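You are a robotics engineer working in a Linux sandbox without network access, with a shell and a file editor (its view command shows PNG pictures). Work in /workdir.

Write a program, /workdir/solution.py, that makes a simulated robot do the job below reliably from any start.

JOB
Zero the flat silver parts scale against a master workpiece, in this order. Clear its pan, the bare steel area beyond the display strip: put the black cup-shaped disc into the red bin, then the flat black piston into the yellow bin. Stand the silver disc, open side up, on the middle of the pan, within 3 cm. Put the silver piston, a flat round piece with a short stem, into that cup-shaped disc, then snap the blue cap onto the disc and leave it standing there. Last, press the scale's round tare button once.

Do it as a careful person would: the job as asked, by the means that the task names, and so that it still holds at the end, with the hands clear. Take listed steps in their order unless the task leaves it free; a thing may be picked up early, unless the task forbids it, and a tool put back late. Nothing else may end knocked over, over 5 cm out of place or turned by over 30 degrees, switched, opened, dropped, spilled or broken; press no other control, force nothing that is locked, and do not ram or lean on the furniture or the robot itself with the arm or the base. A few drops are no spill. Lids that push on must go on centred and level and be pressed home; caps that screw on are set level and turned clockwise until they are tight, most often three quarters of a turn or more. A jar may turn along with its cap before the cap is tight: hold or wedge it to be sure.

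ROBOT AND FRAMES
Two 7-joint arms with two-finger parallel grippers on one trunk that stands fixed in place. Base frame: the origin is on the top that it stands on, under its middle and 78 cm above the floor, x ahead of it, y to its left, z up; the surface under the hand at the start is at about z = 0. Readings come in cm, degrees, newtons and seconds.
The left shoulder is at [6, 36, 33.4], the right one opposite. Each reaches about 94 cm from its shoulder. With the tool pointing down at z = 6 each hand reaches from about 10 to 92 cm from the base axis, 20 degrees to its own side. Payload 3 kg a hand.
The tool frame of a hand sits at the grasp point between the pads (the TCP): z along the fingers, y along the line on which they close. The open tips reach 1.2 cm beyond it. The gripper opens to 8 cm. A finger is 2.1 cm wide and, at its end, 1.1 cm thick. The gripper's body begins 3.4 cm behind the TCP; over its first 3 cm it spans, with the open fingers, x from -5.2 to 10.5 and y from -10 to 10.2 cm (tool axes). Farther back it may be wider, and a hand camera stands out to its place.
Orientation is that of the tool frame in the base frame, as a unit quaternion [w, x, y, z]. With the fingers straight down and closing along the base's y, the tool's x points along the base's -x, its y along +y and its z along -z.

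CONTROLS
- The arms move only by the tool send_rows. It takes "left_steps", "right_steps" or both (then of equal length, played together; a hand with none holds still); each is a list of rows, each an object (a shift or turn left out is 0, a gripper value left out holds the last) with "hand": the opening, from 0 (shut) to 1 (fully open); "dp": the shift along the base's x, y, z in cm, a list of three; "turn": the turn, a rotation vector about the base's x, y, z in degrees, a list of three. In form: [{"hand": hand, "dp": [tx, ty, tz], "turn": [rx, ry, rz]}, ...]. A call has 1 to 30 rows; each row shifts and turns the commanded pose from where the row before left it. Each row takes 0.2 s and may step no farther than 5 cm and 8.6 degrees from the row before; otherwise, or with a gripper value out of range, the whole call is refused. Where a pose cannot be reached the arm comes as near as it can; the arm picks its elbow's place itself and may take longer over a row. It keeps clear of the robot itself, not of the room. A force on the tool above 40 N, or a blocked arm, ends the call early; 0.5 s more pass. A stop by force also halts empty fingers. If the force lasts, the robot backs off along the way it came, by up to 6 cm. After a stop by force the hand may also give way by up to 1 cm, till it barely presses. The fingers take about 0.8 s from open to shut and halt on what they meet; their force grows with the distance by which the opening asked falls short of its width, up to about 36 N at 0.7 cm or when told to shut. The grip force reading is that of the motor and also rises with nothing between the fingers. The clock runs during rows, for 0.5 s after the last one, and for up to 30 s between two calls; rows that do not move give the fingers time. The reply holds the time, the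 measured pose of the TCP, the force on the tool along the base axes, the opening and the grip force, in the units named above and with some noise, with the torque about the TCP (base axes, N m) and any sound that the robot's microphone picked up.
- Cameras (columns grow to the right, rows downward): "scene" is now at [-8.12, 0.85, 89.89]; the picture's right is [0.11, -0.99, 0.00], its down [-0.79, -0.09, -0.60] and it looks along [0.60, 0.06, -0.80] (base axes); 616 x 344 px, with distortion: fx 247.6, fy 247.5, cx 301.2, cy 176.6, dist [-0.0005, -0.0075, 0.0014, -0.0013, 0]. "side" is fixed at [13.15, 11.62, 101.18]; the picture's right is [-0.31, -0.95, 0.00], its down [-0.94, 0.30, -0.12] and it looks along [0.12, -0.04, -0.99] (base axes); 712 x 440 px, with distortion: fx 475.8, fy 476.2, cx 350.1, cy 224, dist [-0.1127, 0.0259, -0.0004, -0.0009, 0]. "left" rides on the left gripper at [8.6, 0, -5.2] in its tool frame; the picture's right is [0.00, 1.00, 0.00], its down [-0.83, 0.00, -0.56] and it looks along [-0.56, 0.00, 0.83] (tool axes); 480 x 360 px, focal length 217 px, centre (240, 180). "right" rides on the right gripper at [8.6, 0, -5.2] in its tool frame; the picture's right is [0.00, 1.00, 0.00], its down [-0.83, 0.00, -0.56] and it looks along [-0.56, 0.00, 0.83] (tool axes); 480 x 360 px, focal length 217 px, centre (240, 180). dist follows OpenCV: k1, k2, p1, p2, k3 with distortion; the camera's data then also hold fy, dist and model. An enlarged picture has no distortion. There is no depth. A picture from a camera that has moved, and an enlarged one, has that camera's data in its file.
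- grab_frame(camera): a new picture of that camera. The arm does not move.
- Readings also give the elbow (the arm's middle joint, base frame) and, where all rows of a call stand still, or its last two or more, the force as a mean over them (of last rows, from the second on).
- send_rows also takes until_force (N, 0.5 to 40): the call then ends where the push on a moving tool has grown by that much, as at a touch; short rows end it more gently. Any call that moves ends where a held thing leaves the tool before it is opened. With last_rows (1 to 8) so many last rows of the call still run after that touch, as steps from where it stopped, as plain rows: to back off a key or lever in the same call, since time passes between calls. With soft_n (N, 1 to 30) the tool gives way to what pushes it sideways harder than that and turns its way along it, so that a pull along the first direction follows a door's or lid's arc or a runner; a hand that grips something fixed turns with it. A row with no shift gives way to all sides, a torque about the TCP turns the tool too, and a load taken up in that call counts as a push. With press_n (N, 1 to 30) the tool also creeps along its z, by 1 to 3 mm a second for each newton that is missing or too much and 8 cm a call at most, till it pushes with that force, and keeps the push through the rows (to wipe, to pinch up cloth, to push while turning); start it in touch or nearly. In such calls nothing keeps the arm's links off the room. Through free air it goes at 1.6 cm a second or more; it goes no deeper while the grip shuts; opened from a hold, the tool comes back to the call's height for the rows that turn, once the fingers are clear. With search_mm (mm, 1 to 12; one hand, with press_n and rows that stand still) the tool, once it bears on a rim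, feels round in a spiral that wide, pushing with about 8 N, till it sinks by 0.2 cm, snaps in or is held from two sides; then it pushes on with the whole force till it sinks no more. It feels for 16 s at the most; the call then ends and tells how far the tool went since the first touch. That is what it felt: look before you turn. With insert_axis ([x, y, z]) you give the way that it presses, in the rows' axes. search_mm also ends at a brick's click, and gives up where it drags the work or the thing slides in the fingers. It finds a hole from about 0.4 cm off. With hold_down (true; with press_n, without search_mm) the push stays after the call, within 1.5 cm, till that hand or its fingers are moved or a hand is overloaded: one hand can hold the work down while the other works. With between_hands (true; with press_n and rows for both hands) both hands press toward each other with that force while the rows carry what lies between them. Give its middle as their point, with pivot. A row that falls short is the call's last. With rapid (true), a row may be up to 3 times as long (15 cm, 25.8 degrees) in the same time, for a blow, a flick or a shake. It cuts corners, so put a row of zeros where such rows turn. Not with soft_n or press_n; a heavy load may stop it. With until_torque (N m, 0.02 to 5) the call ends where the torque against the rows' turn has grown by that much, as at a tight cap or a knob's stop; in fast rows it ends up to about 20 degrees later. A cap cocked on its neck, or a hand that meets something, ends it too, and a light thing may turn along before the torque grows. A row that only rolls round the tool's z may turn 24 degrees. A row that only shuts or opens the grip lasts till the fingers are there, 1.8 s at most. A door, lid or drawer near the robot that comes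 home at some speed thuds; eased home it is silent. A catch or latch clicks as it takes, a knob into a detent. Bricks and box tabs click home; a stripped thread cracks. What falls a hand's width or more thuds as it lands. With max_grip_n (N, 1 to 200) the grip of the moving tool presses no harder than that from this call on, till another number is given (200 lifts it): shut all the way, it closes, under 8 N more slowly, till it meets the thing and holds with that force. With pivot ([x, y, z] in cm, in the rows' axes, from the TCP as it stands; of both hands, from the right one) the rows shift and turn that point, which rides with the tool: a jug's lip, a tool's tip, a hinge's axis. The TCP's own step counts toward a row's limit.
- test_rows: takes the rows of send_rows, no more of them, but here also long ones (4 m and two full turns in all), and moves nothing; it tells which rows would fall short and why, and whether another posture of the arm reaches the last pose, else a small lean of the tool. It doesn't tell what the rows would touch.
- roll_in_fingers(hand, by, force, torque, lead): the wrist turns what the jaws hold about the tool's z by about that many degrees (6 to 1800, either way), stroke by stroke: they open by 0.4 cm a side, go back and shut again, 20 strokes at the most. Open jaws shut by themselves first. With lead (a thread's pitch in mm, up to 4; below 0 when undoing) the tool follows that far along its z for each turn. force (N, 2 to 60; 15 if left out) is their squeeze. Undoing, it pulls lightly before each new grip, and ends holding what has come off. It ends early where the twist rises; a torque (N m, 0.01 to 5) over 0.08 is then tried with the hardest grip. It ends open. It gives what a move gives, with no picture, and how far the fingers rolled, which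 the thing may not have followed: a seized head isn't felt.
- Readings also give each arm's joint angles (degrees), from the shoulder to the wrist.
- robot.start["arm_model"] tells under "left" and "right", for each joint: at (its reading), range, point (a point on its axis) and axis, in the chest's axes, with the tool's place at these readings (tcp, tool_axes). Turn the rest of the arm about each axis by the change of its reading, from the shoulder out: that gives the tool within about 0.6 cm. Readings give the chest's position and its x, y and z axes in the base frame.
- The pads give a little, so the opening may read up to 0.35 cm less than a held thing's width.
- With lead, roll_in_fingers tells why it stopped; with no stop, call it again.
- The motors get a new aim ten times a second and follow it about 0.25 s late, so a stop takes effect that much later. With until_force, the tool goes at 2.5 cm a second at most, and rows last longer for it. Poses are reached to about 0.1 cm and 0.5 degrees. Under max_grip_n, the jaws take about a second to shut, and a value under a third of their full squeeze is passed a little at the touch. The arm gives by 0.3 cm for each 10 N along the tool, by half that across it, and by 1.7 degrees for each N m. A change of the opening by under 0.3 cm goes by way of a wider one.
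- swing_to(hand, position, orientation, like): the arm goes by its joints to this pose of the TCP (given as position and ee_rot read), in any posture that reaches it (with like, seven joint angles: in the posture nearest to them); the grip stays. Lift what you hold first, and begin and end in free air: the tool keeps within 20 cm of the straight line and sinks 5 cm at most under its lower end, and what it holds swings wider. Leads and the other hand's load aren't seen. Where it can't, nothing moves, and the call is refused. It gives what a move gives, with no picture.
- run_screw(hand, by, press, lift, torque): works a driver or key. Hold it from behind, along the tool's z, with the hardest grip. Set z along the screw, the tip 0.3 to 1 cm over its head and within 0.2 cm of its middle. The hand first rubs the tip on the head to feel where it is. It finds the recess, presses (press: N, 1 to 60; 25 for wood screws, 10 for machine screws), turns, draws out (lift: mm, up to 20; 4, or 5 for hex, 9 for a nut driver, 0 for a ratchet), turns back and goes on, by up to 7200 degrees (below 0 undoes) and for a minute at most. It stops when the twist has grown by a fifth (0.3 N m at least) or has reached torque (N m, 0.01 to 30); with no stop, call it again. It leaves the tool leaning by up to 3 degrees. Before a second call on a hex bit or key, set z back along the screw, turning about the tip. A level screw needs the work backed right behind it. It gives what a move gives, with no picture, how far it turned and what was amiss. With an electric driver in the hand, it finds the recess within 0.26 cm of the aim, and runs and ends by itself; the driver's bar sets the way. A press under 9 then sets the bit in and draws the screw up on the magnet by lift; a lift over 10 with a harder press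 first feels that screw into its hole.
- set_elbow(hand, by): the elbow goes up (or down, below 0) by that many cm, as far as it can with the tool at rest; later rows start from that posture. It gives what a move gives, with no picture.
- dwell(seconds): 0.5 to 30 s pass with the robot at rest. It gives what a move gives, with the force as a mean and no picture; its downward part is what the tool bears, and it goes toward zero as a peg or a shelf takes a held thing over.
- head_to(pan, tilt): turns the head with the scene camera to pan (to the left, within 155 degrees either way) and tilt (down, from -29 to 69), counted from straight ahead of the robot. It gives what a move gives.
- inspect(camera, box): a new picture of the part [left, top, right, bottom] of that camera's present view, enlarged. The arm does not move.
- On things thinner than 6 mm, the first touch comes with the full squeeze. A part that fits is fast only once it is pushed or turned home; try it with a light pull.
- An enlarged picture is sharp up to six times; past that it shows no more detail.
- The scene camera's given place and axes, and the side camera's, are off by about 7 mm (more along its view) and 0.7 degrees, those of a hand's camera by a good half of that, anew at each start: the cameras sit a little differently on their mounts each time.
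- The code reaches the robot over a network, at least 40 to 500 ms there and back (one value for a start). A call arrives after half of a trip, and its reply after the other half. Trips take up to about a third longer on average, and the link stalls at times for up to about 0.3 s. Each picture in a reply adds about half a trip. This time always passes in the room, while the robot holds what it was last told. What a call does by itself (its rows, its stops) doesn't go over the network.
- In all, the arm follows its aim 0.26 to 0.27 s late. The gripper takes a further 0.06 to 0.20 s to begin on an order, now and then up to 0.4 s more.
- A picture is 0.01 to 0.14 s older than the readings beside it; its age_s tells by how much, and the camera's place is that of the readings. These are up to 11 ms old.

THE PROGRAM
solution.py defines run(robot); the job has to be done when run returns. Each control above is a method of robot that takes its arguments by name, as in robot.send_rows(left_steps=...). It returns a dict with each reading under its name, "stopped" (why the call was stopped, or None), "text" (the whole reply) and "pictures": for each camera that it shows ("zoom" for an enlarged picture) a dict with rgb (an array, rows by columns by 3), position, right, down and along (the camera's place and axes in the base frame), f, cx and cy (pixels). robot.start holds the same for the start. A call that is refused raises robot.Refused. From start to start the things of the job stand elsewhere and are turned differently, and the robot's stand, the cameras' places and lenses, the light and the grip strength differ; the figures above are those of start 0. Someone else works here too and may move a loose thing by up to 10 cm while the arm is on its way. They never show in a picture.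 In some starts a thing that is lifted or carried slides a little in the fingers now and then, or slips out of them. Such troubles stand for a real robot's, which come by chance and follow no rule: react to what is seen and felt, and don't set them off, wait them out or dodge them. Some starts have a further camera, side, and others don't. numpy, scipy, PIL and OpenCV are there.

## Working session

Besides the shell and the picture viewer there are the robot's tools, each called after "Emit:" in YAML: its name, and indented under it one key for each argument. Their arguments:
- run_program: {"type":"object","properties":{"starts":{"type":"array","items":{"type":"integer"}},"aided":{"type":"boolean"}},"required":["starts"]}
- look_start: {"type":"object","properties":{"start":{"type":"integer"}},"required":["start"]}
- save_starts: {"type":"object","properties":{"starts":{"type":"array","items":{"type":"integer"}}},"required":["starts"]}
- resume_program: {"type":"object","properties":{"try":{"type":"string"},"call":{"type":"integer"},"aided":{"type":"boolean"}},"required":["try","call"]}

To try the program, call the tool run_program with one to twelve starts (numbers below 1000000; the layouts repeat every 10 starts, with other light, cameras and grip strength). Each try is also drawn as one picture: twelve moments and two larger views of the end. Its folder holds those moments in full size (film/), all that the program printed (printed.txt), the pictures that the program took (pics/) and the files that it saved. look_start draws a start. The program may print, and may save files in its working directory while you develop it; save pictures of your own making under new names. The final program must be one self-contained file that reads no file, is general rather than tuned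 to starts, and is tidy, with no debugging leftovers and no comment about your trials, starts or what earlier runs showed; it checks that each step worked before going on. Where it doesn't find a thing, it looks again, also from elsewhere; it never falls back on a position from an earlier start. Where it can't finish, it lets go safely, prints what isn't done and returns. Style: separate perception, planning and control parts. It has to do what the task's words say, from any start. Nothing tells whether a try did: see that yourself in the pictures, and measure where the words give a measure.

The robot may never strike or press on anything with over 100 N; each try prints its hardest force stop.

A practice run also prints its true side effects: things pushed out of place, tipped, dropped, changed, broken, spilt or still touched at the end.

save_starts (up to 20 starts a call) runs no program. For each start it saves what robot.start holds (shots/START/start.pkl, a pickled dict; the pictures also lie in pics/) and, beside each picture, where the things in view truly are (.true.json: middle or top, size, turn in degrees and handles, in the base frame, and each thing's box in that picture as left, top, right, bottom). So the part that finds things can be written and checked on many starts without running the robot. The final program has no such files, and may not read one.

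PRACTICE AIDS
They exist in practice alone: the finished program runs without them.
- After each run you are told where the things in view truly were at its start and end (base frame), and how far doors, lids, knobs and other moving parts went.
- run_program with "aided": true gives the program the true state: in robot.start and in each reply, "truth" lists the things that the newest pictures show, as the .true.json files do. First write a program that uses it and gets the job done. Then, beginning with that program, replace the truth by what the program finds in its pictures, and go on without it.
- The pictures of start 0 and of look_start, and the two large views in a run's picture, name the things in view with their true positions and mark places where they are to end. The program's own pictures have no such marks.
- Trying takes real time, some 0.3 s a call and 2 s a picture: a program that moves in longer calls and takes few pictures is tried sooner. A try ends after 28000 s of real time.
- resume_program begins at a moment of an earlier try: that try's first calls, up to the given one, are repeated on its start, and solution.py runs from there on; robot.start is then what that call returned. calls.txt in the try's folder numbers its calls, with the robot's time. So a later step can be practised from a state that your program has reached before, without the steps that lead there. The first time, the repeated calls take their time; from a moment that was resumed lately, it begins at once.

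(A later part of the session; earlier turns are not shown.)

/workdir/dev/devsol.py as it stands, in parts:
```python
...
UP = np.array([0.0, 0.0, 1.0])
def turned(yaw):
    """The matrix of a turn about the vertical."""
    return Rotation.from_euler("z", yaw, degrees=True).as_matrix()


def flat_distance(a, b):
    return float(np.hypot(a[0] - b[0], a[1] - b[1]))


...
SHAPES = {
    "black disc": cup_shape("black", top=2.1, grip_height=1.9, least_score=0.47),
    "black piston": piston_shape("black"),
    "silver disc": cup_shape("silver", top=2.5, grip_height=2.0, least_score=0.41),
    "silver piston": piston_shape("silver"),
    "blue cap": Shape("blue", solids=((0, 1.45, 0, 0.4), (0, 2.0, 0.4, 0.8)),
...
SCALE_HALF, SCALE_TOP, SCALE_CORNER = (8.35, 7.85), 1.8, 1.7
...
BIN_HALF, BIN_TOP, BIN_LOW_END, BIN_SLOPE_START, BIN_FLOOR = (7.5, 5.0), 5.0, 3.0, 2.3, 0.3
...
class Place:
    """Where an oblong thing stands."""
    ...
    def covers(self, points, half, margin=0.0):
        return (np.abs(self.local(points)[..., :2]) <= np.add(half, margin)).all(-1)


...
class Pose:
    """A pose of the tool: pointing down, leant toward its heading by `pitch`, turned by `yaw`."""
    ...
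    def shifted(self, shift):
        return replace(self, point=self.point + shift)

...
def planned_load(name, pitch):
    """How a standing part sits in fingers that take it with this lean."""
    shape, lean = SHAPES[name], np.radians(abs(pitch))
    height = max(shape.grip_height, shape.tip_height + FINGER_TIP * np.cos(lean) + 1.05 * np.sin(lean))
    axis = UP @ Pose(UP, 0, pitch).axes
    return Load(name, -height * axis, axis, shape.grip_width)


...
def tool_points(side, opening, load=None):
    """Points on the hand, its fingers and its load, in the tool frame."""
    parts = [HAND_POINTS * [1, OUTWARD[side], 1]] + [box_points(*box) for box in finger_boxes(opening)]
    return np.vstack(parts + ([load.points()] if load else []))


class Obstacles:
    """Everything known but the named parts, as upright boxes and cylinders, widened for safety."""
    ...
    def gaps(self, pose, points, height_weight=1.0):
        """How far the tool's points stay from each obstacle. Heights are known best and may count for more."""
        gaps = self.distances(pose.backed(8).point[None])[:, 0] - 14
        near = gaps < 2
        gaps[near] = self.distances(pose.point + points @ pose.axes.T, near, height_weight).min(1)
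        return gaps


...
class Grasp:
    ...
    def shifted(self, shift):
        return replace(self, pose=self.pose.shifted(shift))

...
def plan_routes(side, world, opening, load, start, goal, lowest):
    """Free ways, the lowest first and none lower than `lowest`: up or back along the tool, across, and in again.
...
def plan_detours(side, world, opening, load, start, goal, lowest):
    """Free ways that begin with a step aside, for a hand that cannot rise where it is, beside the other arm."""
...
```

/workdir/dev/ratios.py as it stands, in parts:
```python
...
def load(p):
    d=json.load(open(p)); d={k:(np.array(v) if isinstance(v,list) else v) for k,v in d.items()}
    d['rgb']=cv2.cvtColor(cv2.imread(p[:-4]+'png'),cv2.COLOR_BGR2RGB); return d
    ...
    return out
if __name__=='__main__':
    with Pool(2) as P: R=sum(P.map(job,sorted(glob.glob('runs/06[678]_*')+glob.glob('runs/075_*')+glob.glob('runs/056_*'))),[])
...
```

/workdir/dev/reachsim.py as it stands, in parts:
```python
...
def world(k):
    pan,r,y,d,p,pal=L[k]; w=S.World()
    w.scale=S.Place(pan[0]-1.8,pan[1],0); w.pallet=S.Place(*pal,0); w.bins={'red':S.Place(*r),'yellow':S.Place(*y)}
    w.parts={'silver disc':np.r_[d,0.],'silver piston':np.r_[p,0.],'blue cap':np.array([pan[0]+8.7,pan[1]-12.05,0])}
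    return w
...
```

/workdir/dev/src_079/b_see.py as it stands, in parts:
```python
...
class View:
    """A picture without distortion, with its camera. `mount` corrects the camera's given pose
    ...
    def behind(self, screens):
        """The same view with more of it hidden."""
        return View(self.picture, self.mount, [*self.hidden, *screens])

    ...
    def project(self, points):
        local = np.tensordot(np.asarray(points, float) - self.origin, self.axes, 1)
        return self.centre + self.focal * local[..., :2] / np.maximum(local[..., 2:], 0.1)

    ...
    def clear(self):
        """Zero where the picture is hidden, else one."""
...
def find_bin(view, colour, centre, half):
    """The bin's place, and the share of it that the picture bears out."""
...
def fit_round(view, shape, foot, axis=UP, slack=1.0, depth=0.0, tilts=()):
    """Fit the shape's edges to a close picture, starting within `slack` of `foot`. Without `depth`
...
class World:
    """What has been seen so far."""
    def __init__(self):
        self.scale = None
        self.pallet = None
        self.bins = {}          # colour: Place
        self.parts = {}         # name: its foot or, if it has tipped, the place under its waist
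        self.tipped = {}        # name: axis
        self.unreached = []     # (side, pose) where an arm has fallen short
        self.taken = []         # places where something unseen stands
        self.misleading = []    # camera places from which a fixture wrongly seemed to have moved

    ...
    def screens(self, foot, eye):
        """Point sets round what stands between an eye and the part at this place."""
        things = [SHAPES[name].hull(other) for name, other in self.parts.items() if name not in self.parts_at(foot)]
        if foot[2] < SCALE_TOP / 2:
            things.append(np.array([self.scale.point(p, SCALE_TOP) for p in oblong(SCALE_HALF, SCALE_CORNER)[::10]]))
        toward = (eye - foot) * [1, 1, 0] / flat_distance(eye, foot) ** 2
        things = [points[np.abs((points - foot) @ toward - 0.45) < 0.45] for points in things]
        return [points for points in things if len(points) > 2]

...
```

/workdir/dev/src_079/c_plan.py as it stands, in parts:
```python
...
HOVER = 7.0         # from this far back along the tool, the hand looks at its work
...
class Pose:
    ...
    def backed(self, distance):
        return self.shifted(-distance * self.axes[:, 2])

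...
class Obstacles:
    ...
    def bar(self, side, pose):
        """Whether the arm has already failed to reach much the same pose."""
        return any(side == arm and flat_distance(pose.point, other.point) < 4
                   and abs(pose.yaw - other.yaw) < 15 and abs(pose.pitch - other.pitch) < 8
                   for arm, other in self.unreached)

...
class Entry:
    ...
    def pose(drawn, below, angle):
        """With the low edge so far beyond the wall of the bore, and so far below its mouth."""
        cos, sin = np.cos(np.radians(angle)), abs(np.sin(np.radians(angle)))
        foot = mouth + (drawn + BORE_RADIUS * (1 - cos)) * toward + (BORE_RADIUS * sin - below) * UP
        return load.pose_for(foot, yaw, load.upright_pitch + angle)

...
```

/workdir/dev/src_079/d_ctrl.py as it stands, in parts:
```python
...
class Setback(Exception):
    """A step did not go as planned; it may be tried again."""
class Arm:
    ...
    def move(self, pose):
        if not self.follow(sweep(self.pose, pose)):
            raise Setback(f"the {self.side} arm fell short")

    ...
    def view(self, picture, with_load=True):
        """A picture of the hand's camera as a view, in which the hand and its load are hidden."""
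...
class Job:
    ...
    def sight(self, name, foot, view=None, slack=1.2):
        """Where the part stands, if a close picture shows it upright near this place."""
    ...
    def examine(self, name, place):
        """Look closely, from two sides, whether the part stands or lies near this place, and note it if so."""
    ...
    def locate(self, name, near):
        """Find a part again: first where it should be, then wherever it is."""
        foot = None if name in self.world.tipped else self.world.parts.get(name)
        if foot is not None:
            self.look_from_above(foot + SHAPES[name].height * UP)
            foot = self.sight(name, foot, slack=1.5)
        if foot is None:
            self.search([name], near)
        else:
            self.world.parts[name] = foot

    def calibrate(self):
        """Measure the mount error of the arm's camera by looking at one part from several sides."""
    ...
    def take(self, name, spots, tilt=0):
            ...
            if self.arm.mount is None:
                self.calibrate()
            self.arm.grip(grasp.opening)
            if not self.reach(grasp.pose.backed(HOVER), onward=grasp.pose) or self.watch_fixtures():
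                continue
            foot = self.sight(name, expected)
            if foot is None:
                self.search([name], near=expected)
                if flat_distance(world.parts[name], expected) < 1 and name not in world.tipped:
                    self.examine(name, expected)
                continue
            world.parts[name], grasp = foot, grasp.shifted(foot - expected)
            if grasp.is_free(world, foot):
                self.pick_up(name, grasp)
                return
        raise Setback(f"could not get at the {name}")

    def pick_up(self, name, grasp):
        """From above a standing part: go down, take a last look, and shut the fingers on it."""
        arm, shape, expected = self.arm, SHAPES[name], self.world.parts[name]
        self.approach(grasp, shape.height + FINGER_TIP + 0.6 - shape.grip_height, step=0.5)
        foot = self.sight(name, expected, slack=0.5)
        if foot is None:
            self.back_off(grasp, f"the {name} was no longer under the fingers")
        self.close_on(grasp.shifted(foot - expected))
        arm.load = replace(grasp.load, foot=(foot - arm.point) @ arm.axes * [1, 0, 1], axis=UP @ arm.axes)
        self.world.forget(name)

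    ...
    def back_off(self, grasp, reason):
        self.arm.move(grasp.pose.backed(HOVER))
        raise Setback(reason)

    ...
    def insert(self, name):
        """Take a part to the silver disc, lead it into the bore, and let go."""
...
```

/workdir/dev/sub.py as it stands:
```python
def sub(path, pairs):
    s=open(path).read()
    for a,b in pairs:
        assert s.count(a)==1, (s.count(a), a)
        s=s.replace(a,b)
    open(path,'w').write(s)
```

View /workdir/pics/t766976.png

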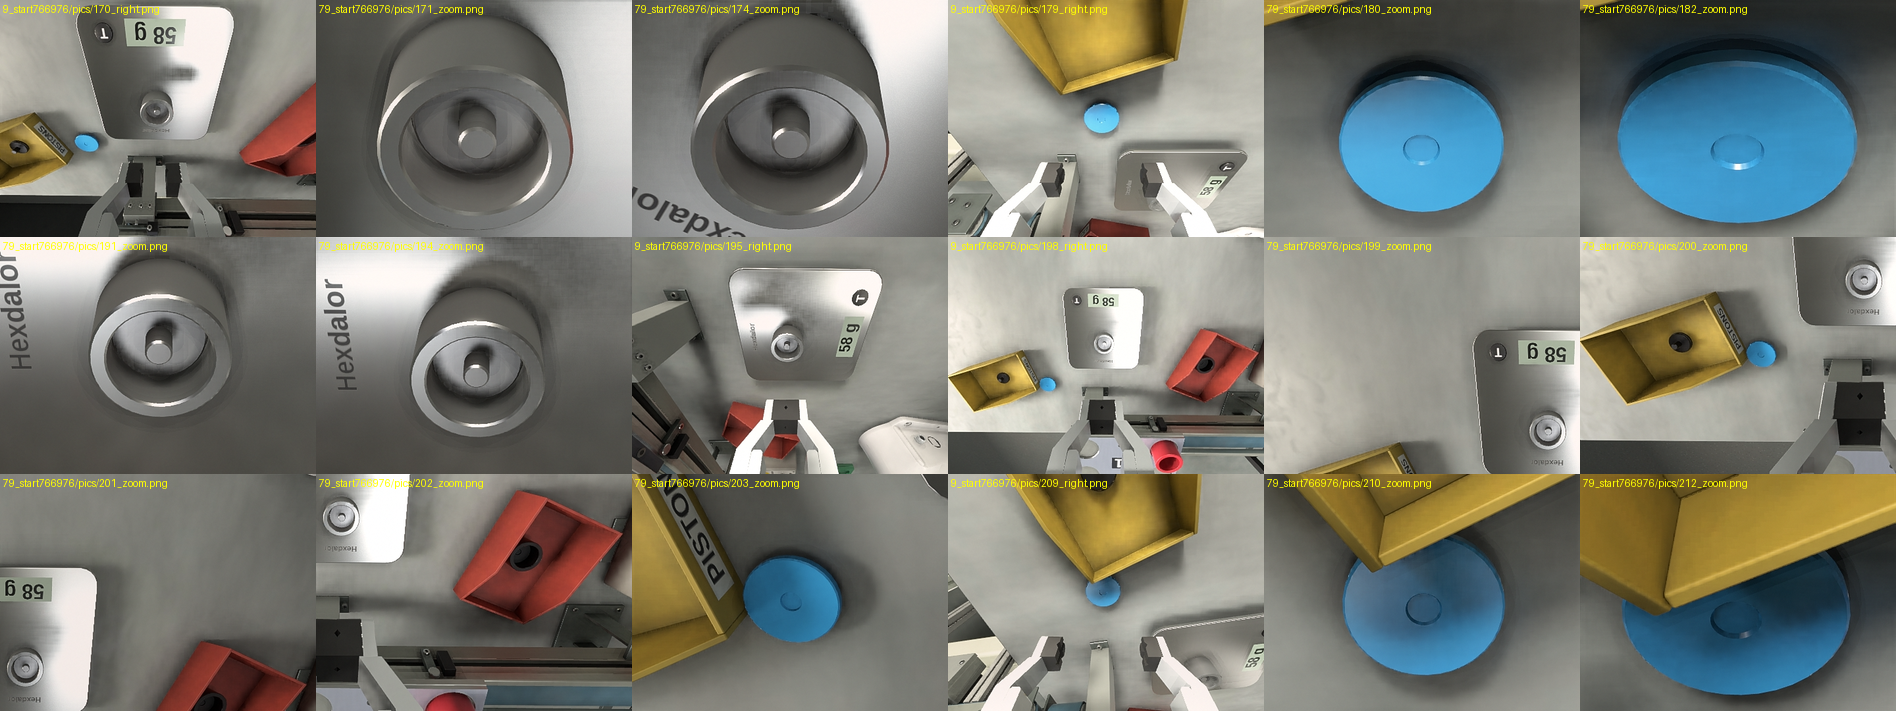

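```bash
cd /workdir && grep -n "def level_colour" -A62 src/b_see.py | sed -n 1,75p; cat dev/devsol.py | head -12; cat runs/079_start766976/pics/212_zoom.json; echo; sed -n 150,185p runs/079_start766976/calls.txt | tr '\n' ';'
```

```text
166:def level_colour(view, grid, colour, levels):
167-    """One where the view shows the colour on all levels, minus one where it does not, else zero."""
168-    mask, has, lacks = filled(colour_mask(view.rgb, colour)), False, False
169-    for z in levels:
170-        seen, coloured = view.sees(grid.points(z)), view.sample(mask, grid.points(z)) > 0.5
171-        has, lacks = has | (seen & coloured), lacks | (seen & ~coloured)
172-    return np.where(lacks, -1, has).astype(np.float32)
173-
174-
175-def bin_outline(view, place):
176-    """Where in the picture a bin at this place would be; its low end is at its +x."""
177-    profile = ((-BIN_HALF[0], 0), (-BIN_HALF[0], BIN_TOP), (BIN_SLOPE_START, BIN_TOP),
178-               (BIN_HALF[0], BIN_LOW_END), (BIN_HALF[0], 0))
179-    corners = np.array([(x, y, z) for x, z in profile for y in (-BIN_HALF[1], BIN_HALF[1])])
180-    pixels = view.project(corners @ turned(place.yaw).T + place.middle)
181-    hull = cv2.convexHull(np.round(16 * np.clip(pixels, -2000, 2000)).astype(np.int32))
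182-    return cv2.fillConvexPoly(np.zeros(view.rgb.shape[:2], np.uint8), hull, 1, cv2.LINE_8, 4) > 0
183-
184-
185-def find_bin(view, colour, centre, half):
186-    """The bin's place, and the share of it that the picture bears out."""
187-    grid = Grid(centre, half, 0.4)
188-    field = level_colour(view, grid, colour, (0.0, BIN_LOW_END))
189-    cells = Grid((0, 0), 11.2, grid.step).points()
190-
191-    def scores_at(yaw):
192-        inside, near = (Place(0, 0, yaw).covers(cells, BIN_HALF, margin) for margin in (0, 1.5))
193-        return correlate(field, (2.0 * inside - near).astype(np.float32), "same", "fft")
194-
195-    rough, _ = best_place(grid, np.arange(0.1, 180, 6), scores_at)
196-    votes = (2 * filled(colour_mask(view.rgb, colour)) - 1) * view.clear()
197-    fits = [descend(lambda p: -votes[bin_outline(view, Place(*p))].sum(), [rough.x, rough.y, yaw], [1, 1, 6], 0.05)
198-            for yaw in (rough.yaw, rough.yaw + 180)]
199-    place = Place(*min(fits, key=lambda fit: fit.fun).x)
200-    return place, float(field[place.covers(grid.points(), BIN_HALF, -0.5)].sum() * grid.step ** 2
201-                        / (4 * np.prod(np.subtract(BIN_HALF, 0.5))))
202-
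203-
204-def black_thing_in_bin(view, place):
205-    """The place of a black thing that lies in the bin, whichever way up, or None. Shadows keep the bin's colour."""
206-    grid = Grid(place.middle, 9, 0.1)
207-    points = grid.points(BIN_FLOOR + 0.8)
208-    rgb = view.sample(cv2.GaussianBlur(view.rgb, (0, 0), 1.2), points).astype(float)
209-    past_walls = points + (view.origin - points) * (BIN_LOW_END - points[..., 2:]) / (view.origin[2] - points[..., 2:])
210-    inside = place.covers(points, BIN_HALF, -0.3) & place.covers(past_walls, BIN_HALF, -0.3) & view.sees(points)
211-    value = rgb.max(-1)
212-    black = inside & (rgb.min(-1) > 0.55 * value) & (value * inside.sum() < value[inside].sum())
213-    blobs = cv2.connectedComponents(cv2.morphologyEx(black.astype(np.uint8), cv2.MORPH_OPEN, np.ones((8, 8))))[1]
214-    largest = max((blobs == k for k in range(1, blobs.max() + 1)), key=np.sum, default=blobs > 0)
215-    LOG("dark area", largest.sum() * grid.step ** 2)
216-    return grid.points(BIN_FLOOR)[largest].mean(0) if largest.sum() * grid.step ** 2 > 2.0 else None
217-
218-
219-def round_scores(views, shape, grid, floor):
220-    """For each cell, how much it looks as if the shape stood there on the level `floor`."""
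221-    scores = 0
222-    for z in {mark[1] for mark in shape.marks}:
223-        outlines = [(circle(radius), weight) for radius, height, weight in shape.marks if height == z]
224-        field = level_edges(views, grid, floor + z)
225-        scores = scores + cv2.dilate(outline_match(field, grid, outlines), np.ones((3, 3)))
226-    if shape.colour == "blue":
227-        blue = level_colour(views[0], grid, "blue", (floor + shape.height,))
228-        scores = scores + 0.3 * (cv2.blur(blue, (int(shape.radius / grid.step),) * 2) - 1)
"""Zero the parts scale against a master workpiece.

The file has four parts: the shapes of the things, perception (pictures in, places out),
planning (places in, hand poses out) and control (the arms and the steps of the job).
Lengths are in cm, angles in degrees, forces in newtons, places in the base frame.
"""
import itertools
from dataclasses import dataclass, replace

import cv2
import numpy as np
from scipy.optimize import least_squares, minimize
{"position": [41.74, -15.63, 8.55], "right": [-0.9847, 0.1744, -0.0038], "down": [0.1506, 0.8609, 0.486], "along": [0.0881, 0.478, -0.874], "f": 982.6, "cx": 271.7, "cy": -71.3, "age_s": 0.09}
150 253.4 s grab_frame;151 253.9 s inspect;152 257.2 s send_rows;153 257.3 s inspect;154 259.5 s send_rows;155 260.5 s send_rows;156 262.1 s send_rows;157 262.3 s test_rows;158 265.6 s send_rows;159 265.8 s test_rows;160 270.6 s send_rows;161 270.8 s inspect;162 271.3 s test_rows;163 273.2 s send_rows;164 273.3 s inspect;165 273.7 s grab_frame;166 274.2 s test_rows;167 280.4 s send_rows;168 280.5 s grab_frame;169 280.7 s inspect;170 280.9 s inspect;171 281.1 s inspect;172 281.3 s inspect;173 283.1 s inspect;174 285.2 s send_rows;175 285.4 s test_rows;176 292.0 s send_rows;177 293.5 s send_rows;178 293.6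 s grab_frame;179 294.0 s inspect;180 297.5 s send_rows;181 297.6 s inspect;182 299.9 s send_rows;183 301.1 s send_rows;184 301.2 s test_rows;185 303.0 s send_rows;
```

```bash
cd /workdir && python - <<'EOF'
exec(open('dev/sub.py').read())
sub('src/b_see.py', [
('''def bin_outline(view, place):
    """Where in the picture a bin at this place would be; its low end is at its +x."""
    profile = ((-BIN_HALF[0], 0), (-BIN_HALF[0], BIN_TOP), (BIN_SLOPE_START, BIN_TOP),
               (BIN_HALF[0], BIN_LOW_END), (BIN_HALF[0], 0))
    corners = np.array([(x, y, z) for x, z in profile for y in (-BIN_HALF[1], BIN_HALF[1])])
    pixels = view.project(corners @ turned(place.yaw).T + place.middle)
''','''def bin_hull(place, count=2):
    """Points on the edges of a bin at this place, so many to each edge; its low end is at its +x."""
    x, y = BIN_HALF
    profile = np.array([(-x, 0), (-x, BIN_TOP), (BIN_SLOPE_START, BIN_TOP), (x, BIN_LOW_END), (x, 0)])
    left, right = (np.insert(profile, 1, side, axis=1) for side in (y, -y))
    edges = ((left, right), (left, np.roll(left, 1, 0)), (right, np.roll(right, 1, 0)))
    return np.vstack([np.linspace(*ends, count).reshape(-1, 3) for ends in edges]) @ turned(place.yaw).T + place.middle


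def bin_outline(view, place):
    """Where in the picture a bin at this place would be."""
    pixels = view.project(bin_hull(place))
'''),
('''        if foot[2] < SCALE_TOP / 2:
            things.append(''','''        things += [bin_hull(place, 16) for place in self.bins.values()
                   if place.covers(foot, BIN_HALF, 8) and not place.covers(foot, BIN_HALF)]
        if foot[2] < SCALE_TOP / 2:
            things.append('''),
('''        self.unreached = []     # (side, pose) where an arm has fallen short
''','''        self.unreached = []     # (side, pose) where an arm has fallen short or could not see its work
''')])
sub('src/c_plan.py', [('''        """Whether the arm has already failed to reach much the same pose."""''','''        """Whether the arm has already failed in much the same pose."""''')])
sub('src/d_ctrl.py', [
('''                if flat_distance(world.parts[name], expected) < 1 and name not in world.tipped:
                    self.examine(name, expected)
''','''                if flat_distance(world.parts[name], expected) < 1 and name not in world.tipped:
                    world.unreached.append((grasp.side, grasp.pose))
                    self.examine(name, expected)
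'''),
('''        """From above a standing part: go down, take a last look, and shut the fingers on it."""
''','''        """From above a standing part: go down, take a last look, and shut the fingers on it.
        If it cannot be seen from down there, the last look is taken from above."""
'''),
('''        if foot is None:
            self.back_off(grasp, f"the {name} was no longer under the fingers")
''','''        if foot is None:
            arm.move(grasp.pose.backed(HOVER))
            foot = self.sight(name, expected, slack=0.5)
        if foot is None:
            raise Setback(f"the {name} was no longer under the fingers")
''')])
EOF
python build.py && cp solution.py dev/devsol.py && cd dev && python - <<'EOF'
import sys, json, numpy as np, cv2, time
from PIL import Image
import devsol as S, final_079 as O
def pic(n):
    d='/workdir/runs/079_start766976/pics/'+n
    j=json.load(open(d+'.json')); j={k:(np.array(v) if isinstance(v,list) else v) for k,v in j.items()}
    j['rgb']=np.array(Image.open(d+'.png').convert('RGB')); return j
v=S.View(pic('198_right'))
t=time.time(); new=S.find_bin(v,'yellow',(38,0),(30,50)); t1=time.time(); old=O.find_bin(O.View(pic('198_right')),'yellow',(38,0),(30,50)); print(new,old,t1-t,time.time()-t1)
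w=S.World(); w.bins={'yellow':S.find_bin(S.View(pic('209_right')),'yellow',(41,-18),21)[0]}; w.scale=S.Place(30,6.1,0); print(w.bins)
ims=[]
for n in ('210_zoom','212_zoom'):
    v=S.View(pic(n)); foot=np.array([41.9,-8.6,0])
    a=S.fit_round(v,S.SHAPES['blue cap'],foot,slack=1.5,depth=1.0)
    vb=v.behind(w.screens(a.foot,v.origin))
    b=S.fit_round(vb,S.SHAPES['blue cap'],foot,slack=1.5,depth=1.0)
    print(n,a.foot.round(2),round(a.score,2),b.foot.round(2),round(b.score,2))
    ims.append((v.rgb*(0.45+0.55*vb.clear()[...,None])).astype(np.uint8))
Image.fromarray(np.hstack(ims)).save('/workdir/pics/screen.png')
EOF
```

```text
((41.4,-18.3,108), 1.0006348746163505) (Place(x=np.float64(41.35493898853471), y=np.float64(-18.269086102782595), yaw=np.float64(108.25942986869214)), 1.0006348746163505) 0.0750727653503418 0.05939817428588867
{'yellow': (41.7,-18.4,107)}
210_zoom [43.63 -7.4  -0.49] 0.59 [43.63 -7.41 -0.48] 0.74
212_zoom [ 4.344e+01 -8.040e+00  3.000e-02] 0.23 [43.63 -7.41 -0.46] 0.76
```

View /workdir/pics/screen.png

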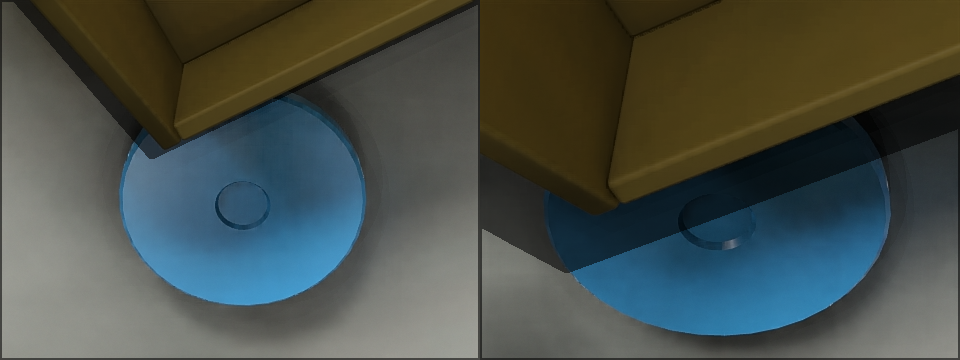

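Emit:
run_program:
  starts: [766976,744754]

```text
start 766976: the program ran to its end; ended at 243 s after 124 calls; force stops 0; side effects: none; picture: runs/080_start766976/film.png
truly, at the start (base frame, cm): disc middle [26.9, 1.2, 2.9], turned -35.0 degrees; rejects bin middle [38.2, 29.2, 2.5], turned -23.0 degrees; piston middle [35.4, 6.0, 2.6], turned 106.0 degrees; pistons bin middle [41.5, -18.4, 2.5], turned 107.0 degrees; disc middle [19.7, 17.7, 1.3], turned -88.0 degrees; parts scale pan top [31.8, 6.1, 1.8], turned -90.0 degrees; piston middle [40.5, 10.0, 0.8], turned 0.0 degrees; parts scale tare button middle [23.8, 0.9, 1.9], slid to -0.0 (shut 0.0, open 0.2); pallet plate middle [49.5, 9.8, 13.0], turned 0.0 degrees; emergency stop middle [39.0, 44.9, 8.1], slid to 0.0 (shut 0.0, open 0.8); disc middle [46.4, 16.1, 16.1], turned 0.0 degrees; belt speed dial middle [34.1, 53.5, 6.4], turned to 0.0 degrees (shut -45.0, open 45.0); main switch middle [39.6, 60.3, 6.4], turned to 90.0 degrees (shut 0.0, open 90.0); destination switch middle [34.3, 60.3, 6.4], turned to -45.0 degrees (shut -45.0, open 45.0); cap middle [40.5, -6.0, 0.4], turned 0.0 degrees; pallet gate middle [37.1, 70.0, 13.5], slid to 0.0 (shut 0.0, open 2.4)
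truly, at the end (base frame, cm): disc middle [37.8, 29.1, 1.4], turned -50.0 degrees; rejects bin middle [38.2, 29.2, 2.5], turned -23.0 degrees; piston middle [41.7, -18.2, 1.1], turned 106.0 degrees; pistons bin middle [41.5, -18.4, 2.5], turned 107.0 degrees; disc middle [31.7, 5.9, 3.1], turned -88.0 degrees; parts scale pan top [31.8, 6.1, 1.8], turned -90.0 degrees; piston middle [40.5, 10.0, 0.8], turned 1.0 degrees; parts scale tare button middle [23.8, 0.9, 1.9], slid to -0.0 (shut 0.0, open 0.2); pallet gate middle [37.1, 70.0, 13.5], slid to 0.0 (shut 0.0, open 2.4); destination switch middle [34.3, 60.3, 6.4], turned to -45.0 degrees (shut -45.0, open 45.0); belt speed dial middle [34.1, 53.5, 6.4], turned to 0.0 degrees (shut -45.0, open 45.0); main switch middle [39.6, 60.3, 6.4], turned to 90.0 degrees (shut 0.0, open 90.0); emergency stop middle [39.0, 44.9, 8.1], slid to 0.0 (shut 0.0, open 0.8); press lever middle [33.5, 95.5, 32.0], turned to -0.0 degrees (shut 0.0, open 90.0); disc tray middle [16.5, 60.0, 0.8], turned 0.0 degrees
truly, parts that move: parts scale tare button slides from 0 (shut) to 2 (open) mm: -0 at the start, -0 to -0 on the way, -0 at the end; emergency stop slides from 0 (shut) to 8 (open) mm: 0 at the start, 0 to 0 on the way, 0 at the end; belt speed dial turns from -45 (shut) to 45 (open) degrees: 0 at the start, 0 to 0 on the way, 0 at the end; main switch turns from 0 (shut) to 90 (open) degrees: 90 at the start, 90 to 90 on the way, 90 at the end; destination switch turns from -45 (shut) to 45 (open) degrees: -45 at the start, -45 to -45 on the way, -45 at the end; pallet gate slides from 0 (shut) to 24 (open) mm: 0 at the start, 0 to 0 on the way, 0 at the end; conveyor stop button slides from 0 (shut) to 4 (open) mm: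 -0 at the start, -0 to -0 on the way, -0 at the end; conveyor start button slides from 0 (shut) to 4 (open) mm: -0 at the start, -0 to -0 on the way, -0 at the end
Setback: there is no room to put the silver piston down.
Setback: there is no room to put the silver piston down.
Setback: there is no room to put the silver piston down.
Setback: there is no room to put the silver piston down.
Setback: there is no room to put the silver piston down.
Setback: there is no room to put the silver piston down.
While withdrawing: there is no room to put the silver piston down.
Not done: put the silver piston into the disc; snap the blue cap on; press the tare button.

start 744754: the program ran to its end; ended at 364 s after 249 calls; force stops 0; side effects: none; picture: runs/080_start744754/film.png
truly, at the start (base frame, cm): disc middle [21.8, 0.5, 2.9], turned -160.0 degrees; rejects bin middle [32.3, 23.0, 2.5], turned -165.0 degrees; piston middle [18.1, 7.2, 2.6], turned 32.0 degrees; pistons bin middle [38.4, -29.0, 2.5], turned -23.0 degrees; disc middle [16.5, 18.2, 1.3], turned -55.0 degrees; parts scale pan top [23.3, 5.5, 1.8], turned -90.0 degrees; piston middle [35.9, 7.1, 0.8], turned -166.0 degrees; parts scale tare button middle [15.3, 0.3, 1.9], slid to -0.0 (shut 0.0, open 0.2); emergency stop middle [39.0, 39.9, 8.1], slid to 0.0 (shut 0.0, open 0.8); pallet plate middle [49.5, 4.8, 13.0], turned 0.0 degrees; main switch middle [39.6, 55.3, 6.4], turned to 90.0 degrees (shut 0.0, open 90.0); belt speed dial middle [34.1, 48.5, 6.4], turned to 0.0 degrees (shut -45.0, open 45.0); conveyor stop button middle [33.2, 39.9, 6.0], slid to -0.0 (shut 0.0, open 0.4); conveyor start button middle [33.2, 43.8, 6.0], slid to -0.0 (shut 0.0, open 0.4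); disc middle [46.4, 11.1, 16.1], turned 0.0 degrees; destination switch middle [34.3, 55.3, 6.4], turned to -45.0 degrees (shut -45.0, open 45.0)
truly, at the end (base frame, cm): disc middle [32.4, 23.0, 1.4], turned -138.0 degrees; rejects bin middle [32.3, 23.0, 2.5], turned -165.0 degrees; piston middle [38.0, -29.7, 1.1], turned -1.0 degrees; pistons bin middle [38.4, -29.0, 2.5], turned -23.0 degrees; disc middle [23.1, 5.4, 3.1], turned -60.0 degrees; parts scale pan top [23.3, 5.5, 1.8], turned -90.0 degrees; piston middle [23.1, 5.4, 3.1], turned -152.0 degrees; parts scale tare button middle [15.3, 0.3, 1.9], slid to -0.0 (shut 0.0, open 0.2); pallet gate middle [37.1, 65.0, 13.5], slid to 0.0 (shut 0.0, open 2.4); press lever middle [33.5, 90.5, 32.0], turned to -0.0 degrees (shut 0.0, open 90.0); destination switch middle [34.3, 55.3, 6.4], turned to -45.0 degrees (shut -45.0, open 45.0); main switch middle [39.6, 55.3, 6.4], turned to 90.0 degrees (shut 0.0, open 90.0); belt speed dial middle [34.1, 48.5, 6.4], turned to 0.0 degrees (shut -45.0, open 45.0); emergency stop middle [39.0, 39.9, 8.1], slid to 0.0 (shut 0.0, open 0.8); conveyor start button middle [33.2, 43.8, 6.0], slid to -0.0 (shut 0.0, open 0.4); conveyor stop button middle [33.2, 39.9, 6.0], slid to -0.0 (shut 0.0, open 0.4)
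truly, parts that move: parts scale tare button slides from 0 (shut) to 2 (open) mm: -0 at the start, -0 to -0 on the way, -0 at the end; emergency stop slides from 0 (shut) to 8 (open) mm: 0 at the start, 0 to 0 on the way, 0 at the end; main switch turns from 0 (shut) to 90 (open) degrees: 90 at the start, 90 to 90 on the way, 90 at the end; belt speed dial turns from -45 (shut) to 45 (open) degrees: 0 at the start, 0 to 0 on the way, 0 at the end; conveyor stop button slides from 0 (shut) to 4 (open) mm: -0 at the start, -0 to -0 on the way, -0 at the end; conveyor start button slides from 0 (shut) to 4 (open) mm: -0 at the start, -0 to -0 on the way, -0 at the end; destination switch turns from -45 (shut) to 45 (open) degrees: -45 at the start, -45 to -45 on the way, -45 at the end; pallet gate slides from 0 (shut) to 24 (open) mm: 0 at the start, 0 to 0 on the way, 0 at the end
Setback: the right arm fell short.
Done.
```

```bash
cd /workdir
grep -v "^J " runs/080_start766976/log.txt | tail -42 | cut -c1-260; echo ------; grep -v "^J " runs/080_start744754/log.txt | grep -B8 -A6 SETBACK | cut -c1-300
```

```text
SETBACK there is no room to put the silver piston down [40.38 10.01  2.44] 197.3 
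no way Pose(point=array([40.38, 10.01,  2.44]), yaw=(-9.681278455245064), pitch=(19.836741700484563)) Pose(point=array([32.37556776, 20.01829462,  4.33986238]), yaw=(30.0), pitch=(19.836741700484563))
no way Pose(point=array([40.38, 10.01,  2.44]), yaw=(-9.681278455245064), pitch=(19.836741700484563)) Pose(point=array([32.36998274, 20.02495059,  4.33986238]), yaw=(50.0), pitch=(19.836741700484563))
no way Pose(point=array([40.38, 10.01,  2.44]), yaw=(-9.681278455245064), pitch=(19.836741700484563)) Pose(point=array([34.37306641, 10.02186692,  6.13986238]), yaw=(40.0), pitch=(19.836741700484563))
no way Pose(point=array([40.38, 10.01,  2.44]), yaw=(-9.681278455245064), pitch=(19.836741700484563)) Pose(point=array([36.37556776, 18.01829462,  4.33986238]), yaw=(30.0), pitch=(19.836741700484563))
no way Pose(point=array([40.38, 10.01,  2.44]), yaw=(-9.681278455245064), pitch=(19.836741700484563)) Pose(point=array([30.37853948, 20.01012988,  4.33986238]), yaw=(10.0), pitch=(19.836741700484563))
no way Pose(point=array([40.38, 10.01,  2.44]), yaw=(-9.681278455245064), pitch=(19.836741700484563)) Pose(point=array([32.36245807, 20.02929496,  4.33986238]), yaw=(70.0), pitch=(19.836741700484563))
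SETBACK there is no room to put the silver piston down [40.38 10.01  2.44] 197.3 
no way Pose(point=array([40.38, 10.01,  2.44]), yaw=(-9.681278455245064), pitch=(19.836741700484563)) Pose(point=array([28.37556776, 20.01829462,  4.33986238]), yaw=(30.0), pitch=(19.836741700484563))
no way Pose(point=array([40.38, 10.01,  2.44]), yaw=(-9.681278455245064), pitch=(19.836741700484563)) Pose(point=array([28.37853948, 20.00144113,  4.33986238]), yaw=(-10.0), pitch=(19.836741700484563))
no way Pose(point=array([40.38, 10.01,  2.44]), yaw=(-9.681278455245064), pitch=(19.836741700484563)) Pose(point=array([34.37741078, 10.01434225,  6.13986238]), yaw=(20.0), pitch=(19.836741700484563))
no way Pose(point=array([40.38, 10.01,  2.44]), yaw=(-9.681278455245064), pitch=(19.836741700484563)) Pose(point=array([28.36245807, 20.02929496,  4.33986238]), yaw=(70.0), pitch=(19.836741700484563))
no way Pose(point=array([40.38, 10.01,  2.44]), yaw=(-9.681278455245064), pitch=(19.836741700484563)) Pose(point=array([26.36998274, 20.02495059,  4.33986238]), yaw=(50.0), pitch=(19.836741700484563))
no way Pose(point=array([40.38, 10.01,  2.44]), yaw=(-9.681278455245064), pitch=(19.836741700484563)) Pose(point=array([32.74215421, 20.22994341,  4.29845102]), yaw=(30.0), pitch=(9.836741700484563))
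SETBACK there is no room to put the silver piston down [40.38 10.01  2.44] 197.3 
no way Pose(point=array([40.38, 10.01,  2.44]), yaw=(-9.681278455245064), pitch=(19.836741700484563)) Pose(point=array([32.64207318, 20.34921534,  4.29845102]), yaw=(50.0), pitch=(9.836741700484563))
no way Pose(point=array([40.38, 10.01,  2.44]), yaw=(-9.681278455245064), pitch=(19.836741700484563)) Pose(point=array([26.37853948, 20.01012988,  4.33986238]), yaw=(10.0), pitch=(19.836741700484563))
no way Pose(point=array([40.38, 10.01,  2.44]), yaw=(-9.681278455245064), pitch=(19.836741700484563)) Pose(point=array([34.74215421, 10.22994341,  6.09845102]), yaw=(30.0), pitch=(9.836741700484563))
no way Pose(point=array([40.38, 10.01,  2.44]), yaw=(-9.681278455245064), pitch=(19.836741700484563)) Pose(point=array([26.35390133, 20.03080374,  4.33986238]), yaw=(90.0), pitch=(19.836741700484563))
no way Pose(point=array([40.38, 10.01,  2.44]), yaw=(-9.681278455245064), pitch=(19.836741700484563)) Pose(point=array([30.79540622, 20.08363473,  4.29845102]), yaw=(10.0), pitch=(9.836741700484563))
no way Pose(point=array([40.38, 10.01,  2.44]), yaw=(-9.681278455245064), pitch=(19.836741700484563)) Pose(point=array([29.96092413, 19.93649302,  4.30713976]), yaw=(10.0), pitch=(29.836741700484563))
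SETBACK there is no room to put the silver piston down [40.38 10.01  2.44] 197.3 
no way Pose(point=array([40.38, 10.01,  2.44]), yaw=(-9.681278455245064), pitch=(19.836741700484563)) Pose(point=array([34.37741078,  9.99722876,  6.13986238]), yaw=(-20.0), pitch=(19.836741700484563))
no way Pose(point=array([40.38, 10.01,  2.44]), yaw=(-9.681278455245064), pitch=(19.836741700484563)) Pose(point=array([34.37891957, 10.00578551,  6.13986238]), yaw=(0.0), pitch=(19.836741700484563))
no way Pose(point=array([40.38, 10.01,  2.44]), yaw=(-9.681278455245064), pitch=(19.836741700484563)) Pose(point=array([32.50723437, 20.42706456,  4.29845102]), yaw=(70.0), pitch=(9.836741700484563))
no way Pose(point=array([40.38, 10.01,  2.44]), yaw=(-9.681278455245064), pitch=(19.836741700484563)) Pose(point=array([28.37556776, 10.01829462,  6.13986238]), yaw=(30.0), pitch=(19.836741700484563))
no way Pose(point=array([40.38, 10.01,  2.44]), yaw=(-9.681278455245064), pitch=(19.836741700484563)) Pose(point=array([28.37556776,  9.99327639,  6.13986238]), yaw=(-30.0), pitch=(19.836741700484563))
no way Pose(point=array([40.38, 10.01,  2.44]), yaw=(-9.681278455245064), pitch=(19.836741700484563)) Pose(point=array([34.79540622, 10.08363473,  6.09845102]), yaw=(10.0), pitch=(9.836741700484563))
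SETBACK there is no room to put the silver piston down [40.38 10.01  2.44] 197.3 
no way Pose(point=array([40.38, 10.01,  2.44]), yaw=(-9.681278455245064), pitch=(19.836741700484563)) Pose(point=array([34.09740368,  9.70010351,  6.10713976]), yaw=(50.0), pitch=(29.836741700484563))
no way Pose(point=array([40.38, 10.01,  2.44]), yaw=(-9.681278455245064), pitch=(19.836741700484563)) Pose(point=array([30.35390133, 22.03080374,  4.33986238]), yaw=(90.0), pitch=(19.836741700484563))
no way Pose(point=array([40.38, 10.01,  2.44]), yaw=(-9.681278455245064), pitch=(19.836741700484563)) Pose(point=array([34.37306641,  9.98970409,  6.13986238]), yaw=(-40.0), pitch=(19.836741700484563))
no way Pose(point=array([40.38, 10.01,  2.44]), yaw=(-9.681278455245064), pitch=(19.836741700484563)) Pose(point=array([26.34534459, 20.02929496,  4.33986238]), yaw=(110.0), pitch=(19.836741700484563))
no way Pose(point=array([40.38, 10.01,  2.44]), yaw=(-9.681278455245064), pitch=(19.836741700484563)) Pose(point=array([28.34955696, 10.03042366,  6.13986238]), yaw=(100.0), pitch=(19.836741700484563))
no way Pose(point=array([40.38, 10.01,  2.44]), yaw=(-9.681278455245064), pitch=(19.836741700484563)) Pose(point=array([30.35390133, 20.45410132,  4.29845102]), yaw=(90.0), pitch=(9.836741700484563))
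SETBACK there is no room to put the silver piston down [40.38 10.01  2.44] 197.3 
no way Pose(point=array([40.38, 10.01,  2.44]), yaw=(-9.681278455245064), pitch=(19.836741700484563)) Pose(point=array([28.64207318, 20.34921534,  4.29845102]), yaw=(50.0), pitch=(9.836741700484563))
no way Pose(point=array([40.38, 10.01,  2.44]), yaw=(-9.681278455245064), pitch=(19.836741700484563)) Pose(point=array([28.37853948, 10.00144113,  6.13986238]), yaw=(-10.0), pitch=(19.836741700484563))
no way Pose(point=array([40.38, 10.01,  2.44]), yaw=(-9.681278455245064), pitch=(19.836741700484563)) Pose(point=array([28.79540622, 19.92793628,  4.29845102]), yaw=(-10.0), pitch=(9.836741700484563))
no way Pose(point=array([40.38, 10.01,  2.44]), yaw=(-9.681278455245064), pitch=(19.836741700484563)) Pose(point=array([28.34139221, 10.02745193,  6.13986238]), yaw=(120.0), pitch=(19.836741700484563))
no way Pose(point=array([40.38, 10.01,  2.44]), yaw=(-9.681278455245064), pitch=(19.836741700484563)) Pose(point=array([30.20056829, 20.42706456,  4.29845102]), yaw=(110.0), pitch=(9.836741700484563))
no way Pose(point=array([40.38, 10.01,  2.44]), yaw=(-9.681278455245064), pitch=(19.836741700484563)) Pose(point=array([26.79540622, 20.08363473,  4.29845102]), yaw=(10.0), pitch=(9.836741700484563))
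------
TEST right Pose(point=array([15.25999944,  0.08940516,  3.25      ]), yaw=(40.0), pitch=(0.0)) right hand would fall short: row 19, 20, 21 (row 19: the arm would meet the robot's body; short by 1.2 cm and 0.0 degrees; another posture of the arm reaches the last pose)
TEST right Pose(point=array([15.25999944,  0.08940516,  3.25      ]), yaw=(40.0), pitch=(0.0)) right hand would fall short: row 27, 28, 29 (row 27: the arm would meet the robot's body; short by 1.2 cm and 0.0 degrees; another posture of the arm reaches the last pose)
TEST right Pose(point=array([15.25999944,  0.08940516,  3.25      ]), yaw=(40.0), pitch=(0.0)) right hand would fall short: row 15, 16, 17 (row 15: the arm would meet the robot's body; short by 1.2 cm and 0.0 degrees; another posture of the arm reaches the last pose)
TEST right Pose(point=array([15.25999944,  0.08940516,  3.25      ]), yaw=(40.0), pitch=(0.0)) right hand would fall short: row 15, 16, 17 (row 15: the arm would meet the robot's body; short by 1.2 cm and 0.0 degrees; another posture of the arm reaches the last pose)
TEST right Pose(point=array([15.25999944,  0.08940516,  3.25      ]), yaw=(40.0), pitch=(0.0)) right hand would fall short: row 19, 20, 21 (row 19: the arm would meet the robot's body; short by 1.2 cm and 0.0 degrees; another posture of the arm reaches the last pose)
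TEST right Pose(point=array([15.25999944,  0.08940516,  3.25      ]), yaw=(40.0), pitch=(0.0)) right hand would fall short: row 19, 20, 21 (row 19: the arm would meet the robot's body; short by 1.2 cm and 0.0 degrees; another posture of the arm reaches the last pose)
sight tare button [15.26  0.09  1.8 ] -> [15.3   0.27  1.64] 0.83
TEXT None ["right hand out of reach, approached as far as the arm can: row 4 (row 4: the arm would meet the robot's body; short by 1.2 cm and 0.0 degrees)"] [15.28  0.02  6.96] 0.01
SETBACK the right arm fell short [15.28  0.02  6.96] 309.3 
TEST right Pose(point=array([15.25999944,  0.08940516,  3.25      ]), yaw=(40.0), pitch=(0.0)) right hand would fall short: row 7, 8, 9, 10 (row 7: the arm would meet the robot's body; short by 1.2 cm and 0.0 degrees; another posture of the arm reaches the last pose)
TEST right Pose(point=array([15.25999944,  0.08940516,  3.25      ]), yaw=(40.0), pitch=(0.0)) right hand would fall short: row 7, 8, 9, 10 (row 7: the arm would meet the robot's body; short by 1.2 cm and 0.0 degrees; another posture of the arm reaches the last pose)
TEST right Pose(point=array([15.25999944,  0.08940516,  3.25      ]), yaw=(40.0), pitch=(0.0)) right hand would fall short: row 8, 9, 10, 11 (row 8: the arm would meet the robot's body; short by 1.2 cm and 0.0 degrees; another posture of the arm reaches the last pose)
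TEST right Pose(point=array([15.25999944,  0.08940516,  3.25      ]), yaw=(40.0), pitch=(0.0)) right hand would fall short: row 8, 9, 10, 11 (row 8: the arm would meet the robot's body; short by 1.2 cm and 0.0 degrees; another posture of the arm reaches the last pose)
TEST right Pose(point=array([15.25999944,  0.08940516,  3.25      ]), yaw=(40.0), pitch=(0.0)) right hand would fall short: row 19, 20, 21, 22 (row 19: the arm would meet the robot's body; short by 1.2 cm and 0.0 degrees; another posture of the arm reaches the last pose)
TEST right Pose(point=array([15.25999944,  0.08940516,  3.25      ]), yaw=(40.0), pitch=(0.0)) right hand would fall short: row 27, 28, 29, 30 (row 27: the arm would meet the robot's body; short by 1.2 cm and 0.0 degrees; another posture of the arm reaches the last pose)
```

```bash
cd /workdir && grep -v "^J " runs/080_start766976/log.txt | grep -n "" | sed -n '/plan silver piston/,+10p' | cut -c1-230; grep -E "^(pallet|survey|calibrated)" runs/080_start766976/log.txt | cut -c1-330; grep -E "^(scale|follow)" runs/080_start766976/log.txt | tail -3; tail -14 runs/080_start766976/calls.txt | tr '\n' ';'
```

```text
54:plan silver piston ('right', Pose(point=array([40.48684214,  9.54908234,  2.2567523 ]), yaw=(-10.0), pitch=(20.0)), 2.6)
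55:scale (30.0,6.1,0) 0.18 0.13
56:sight silver piston [40.49  9.55  0.  ] -> [4.042e+01 1.003e+01 4.000e-02] 0.68
57:sight silver piston [40.47 10.02  0.  ] -> [40.49 10.02 -0.06] 0.56
58:gripped silver piston 0.69 [ 0.02 -0.04  0.18]
59:no way Pose(point=array([40.38, 10.01,  2.44]), yaw=(-9.681278455245064), pitch=(19.836741700484563)) Pose(point=array([31.71129557,  5.8861285 ,  8.63986238]), yaw=(0.0), pitch=(19.836741700484563))
60:no way Pose(point=array([40.38, 10.01,  2.44]), yaw=(-9.681278455245064), pitch=(19.836741700484563)) Pose(point=array([31.70978679,  5.89468525,  8.63986238]), yaw=(20.0), pitch=(19.836741700484563))
61:no way Pose(point=array([40.38, 10.01,  2.44]), yaw=(-9.681278455245064), pitch=(19.836741700484563)) Pose(point=array([31.70544241,  5.90220992,  8.63986238]), yaw=(40.0), pitch=(19.836741700484563))
62:no way Pose(point=array([40.38, 10.01,  2.44]), yaw=(-9.681278455245064), pitch=(19.836741700484563)) Pose(point=array([31.70978679,  5.87757176,  8.63986238]), yaw=(-20.0), pitch=(19.836741700484563))
63:no way Pose(point=array([40.38, 10.01,  2.44]), yaw=(-9.681278455245064), pitch=(19.836741700484563)) Pose(point=array([31.69878645,  5.90779493,  8.63986238]), yaw=(60.0), pitch=(19.836741700484563))
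64:no way Pose(point=array([40.38, 10.01,  2.44]), yaw=(-9.681278455245064), pitch=(19.836741700484563)) Pose(point=array([31.6906217 ,  5.91076666,  8.63986238]), yaw=(80.0), pitch=(19.836741700484563))
pallet (26.8,7.8,10) 0.18
survey (31, 0, 28) (30.2,5.7,0) None {'red': (38.3,28.5,337), 'yellow': (41.4,-18.4,108)} {'blue cap': [40.4, -6.2, 0.0], 'black disc': [27.1, 1.0, 1.8], 'black piston': [35.5, 5.6, 1.8], 'silver disc': [20.1, 17.2, 0.0], 'silver piston': [40.5, 9.5, 0.0]}
pallet (49.8,9.5,0) 0.6
survey (53, 4, 36) (30.2,5.7,0) (49.8,9.5,0) {'red': (38.7,28.4,336), 'yellow': (41.8,-18.2,106)} {'blue cap': [40.4, -6.2, 0.0], 'black disc': [27.1, 1.0, 1.8], 'black piston': [35.5, 5.6, 1.8], 'silver disc': [20.1, 17.2, 0.0], 'silver piston': [40.5, 9.5, 0.0]}
calibrated black disc right [ 0.23 -0.16 -0.64] [-0.17  0.19 -0.21] [0.05 0.15 0.22 0.04 0.08 0.08 0.11]
follow red (36.8,32.4,67) 0.86 0.0
scale (30.0,6.1,-1) 0.67 0.68
scale (30.0,6.1,0) 0.18 0.13
111 183.5 s test_rows;112 189.5 s send_rows;113 189.7 s grab_frame;114 189.9 s inspect;115 193.2 s send_rows;116 193.3 s inspect;117 195.4 s send_rows;118 197.3 s send_rows;119 228.1 s send_rows;120 229.4 s send_rows;121 231.0 s send_rows;122 231.1 s test_rows;123 237.8 s send_rows;124 243.0 s send_rows;
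```

```bash
cd /workdir/dev && cat > cramp.py <<'EOF'
import numpy as np, itertools, time
import devsol as S
from dataclasses import replace
def world(scale=(30.0,6.1,0), pallet=(49.8,9.5,0)):
    w=S.World(); w.scale=S.Place(*scale); w.pallet=S.Place(*pallet)
    w.bins={'red':S.Place(38.3,29.1,337),'yellow':S.Place(41.6,-18.3,107)}
    w.parts={'blue cap':np.array([40.4,-6.2,0]),'silver disc':np.array([31.7,5.9,1.8])}
    return w
if __name__=='__main__':
    w=world()
    start=S.Pose(np.array([40.38,10.01,2.44]),-9.68,19.84)
    load=replace(S.planned_load('silver piston',20),foot=(np.array([40.49,10.02,0])-start.point)@start.axes*[1,0,1],axis=S.UP@start.axes)
    ob=S.Obstacles(w); tool=S.tool_points('right',0.69,load)
    def show(name,ps):
        print(name,[(int(np.argmin(g)),round(float(g.min()),2)) for g in (ob.gaps(p,tool) for p in ps)])
    show('back',[start.backed(d) for d in np.arange(0,8,0.5)])
    show('up',[start.shifted(d*S.UP) for d in np.arange(0,8,0.5)])
    show('up1+back',[start.shifted(1*S.UP).backed(d) for d in np.arange(0,8,0.5)])
    goal=S.Pose(np.array([31.71,5.886,8.64]),0,19.84)
    print(len(list(itertools.islice(S.plan_routes('right',w,0.69,load,start,goal,3.1),3))), len(list(itertools.islice(S.plan_detours('right',w,0.69,load,start,goal,3.1),3))))
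EOF
python cramp.py
```

```text
back [(0, -0.0), (12, 0.2), (12, 0.04), (12, -0.13), (12, 0.08), (12, 0.55), (12, 1.02), (5, 1.2), (4, 1.26), (4, 1.29), (4, 1.27), (4, 1.28), (4, 1.28), (4, 1.27), (4, 1.42), (4, 1.59)]
up [(0, -0.0), (12, 0.37), (12, 0.37), (12, 0.37), (5, 0.38), (5, 0.12), (5, 0.03), (5, 0.03), (5, 0.03), (4, -0.15), (4, -0.22), (4, -0.22), (4, -0.57), (4, -0.33), (4, -0.68), (6, -0.37)]
up1+back [(12, 0.37), (12, 0.2), (12, 0.16), (5, 0.57), (5, 0.7), (5, 0.87), (4, 0.95), (4, 0.96), (4, 0.96), (4, 0.94), (4, 0.97), (4, 0.93), (4, 1.09), (4, 1.26), (4, 1.42), (4, 1.61)]
3 0
```

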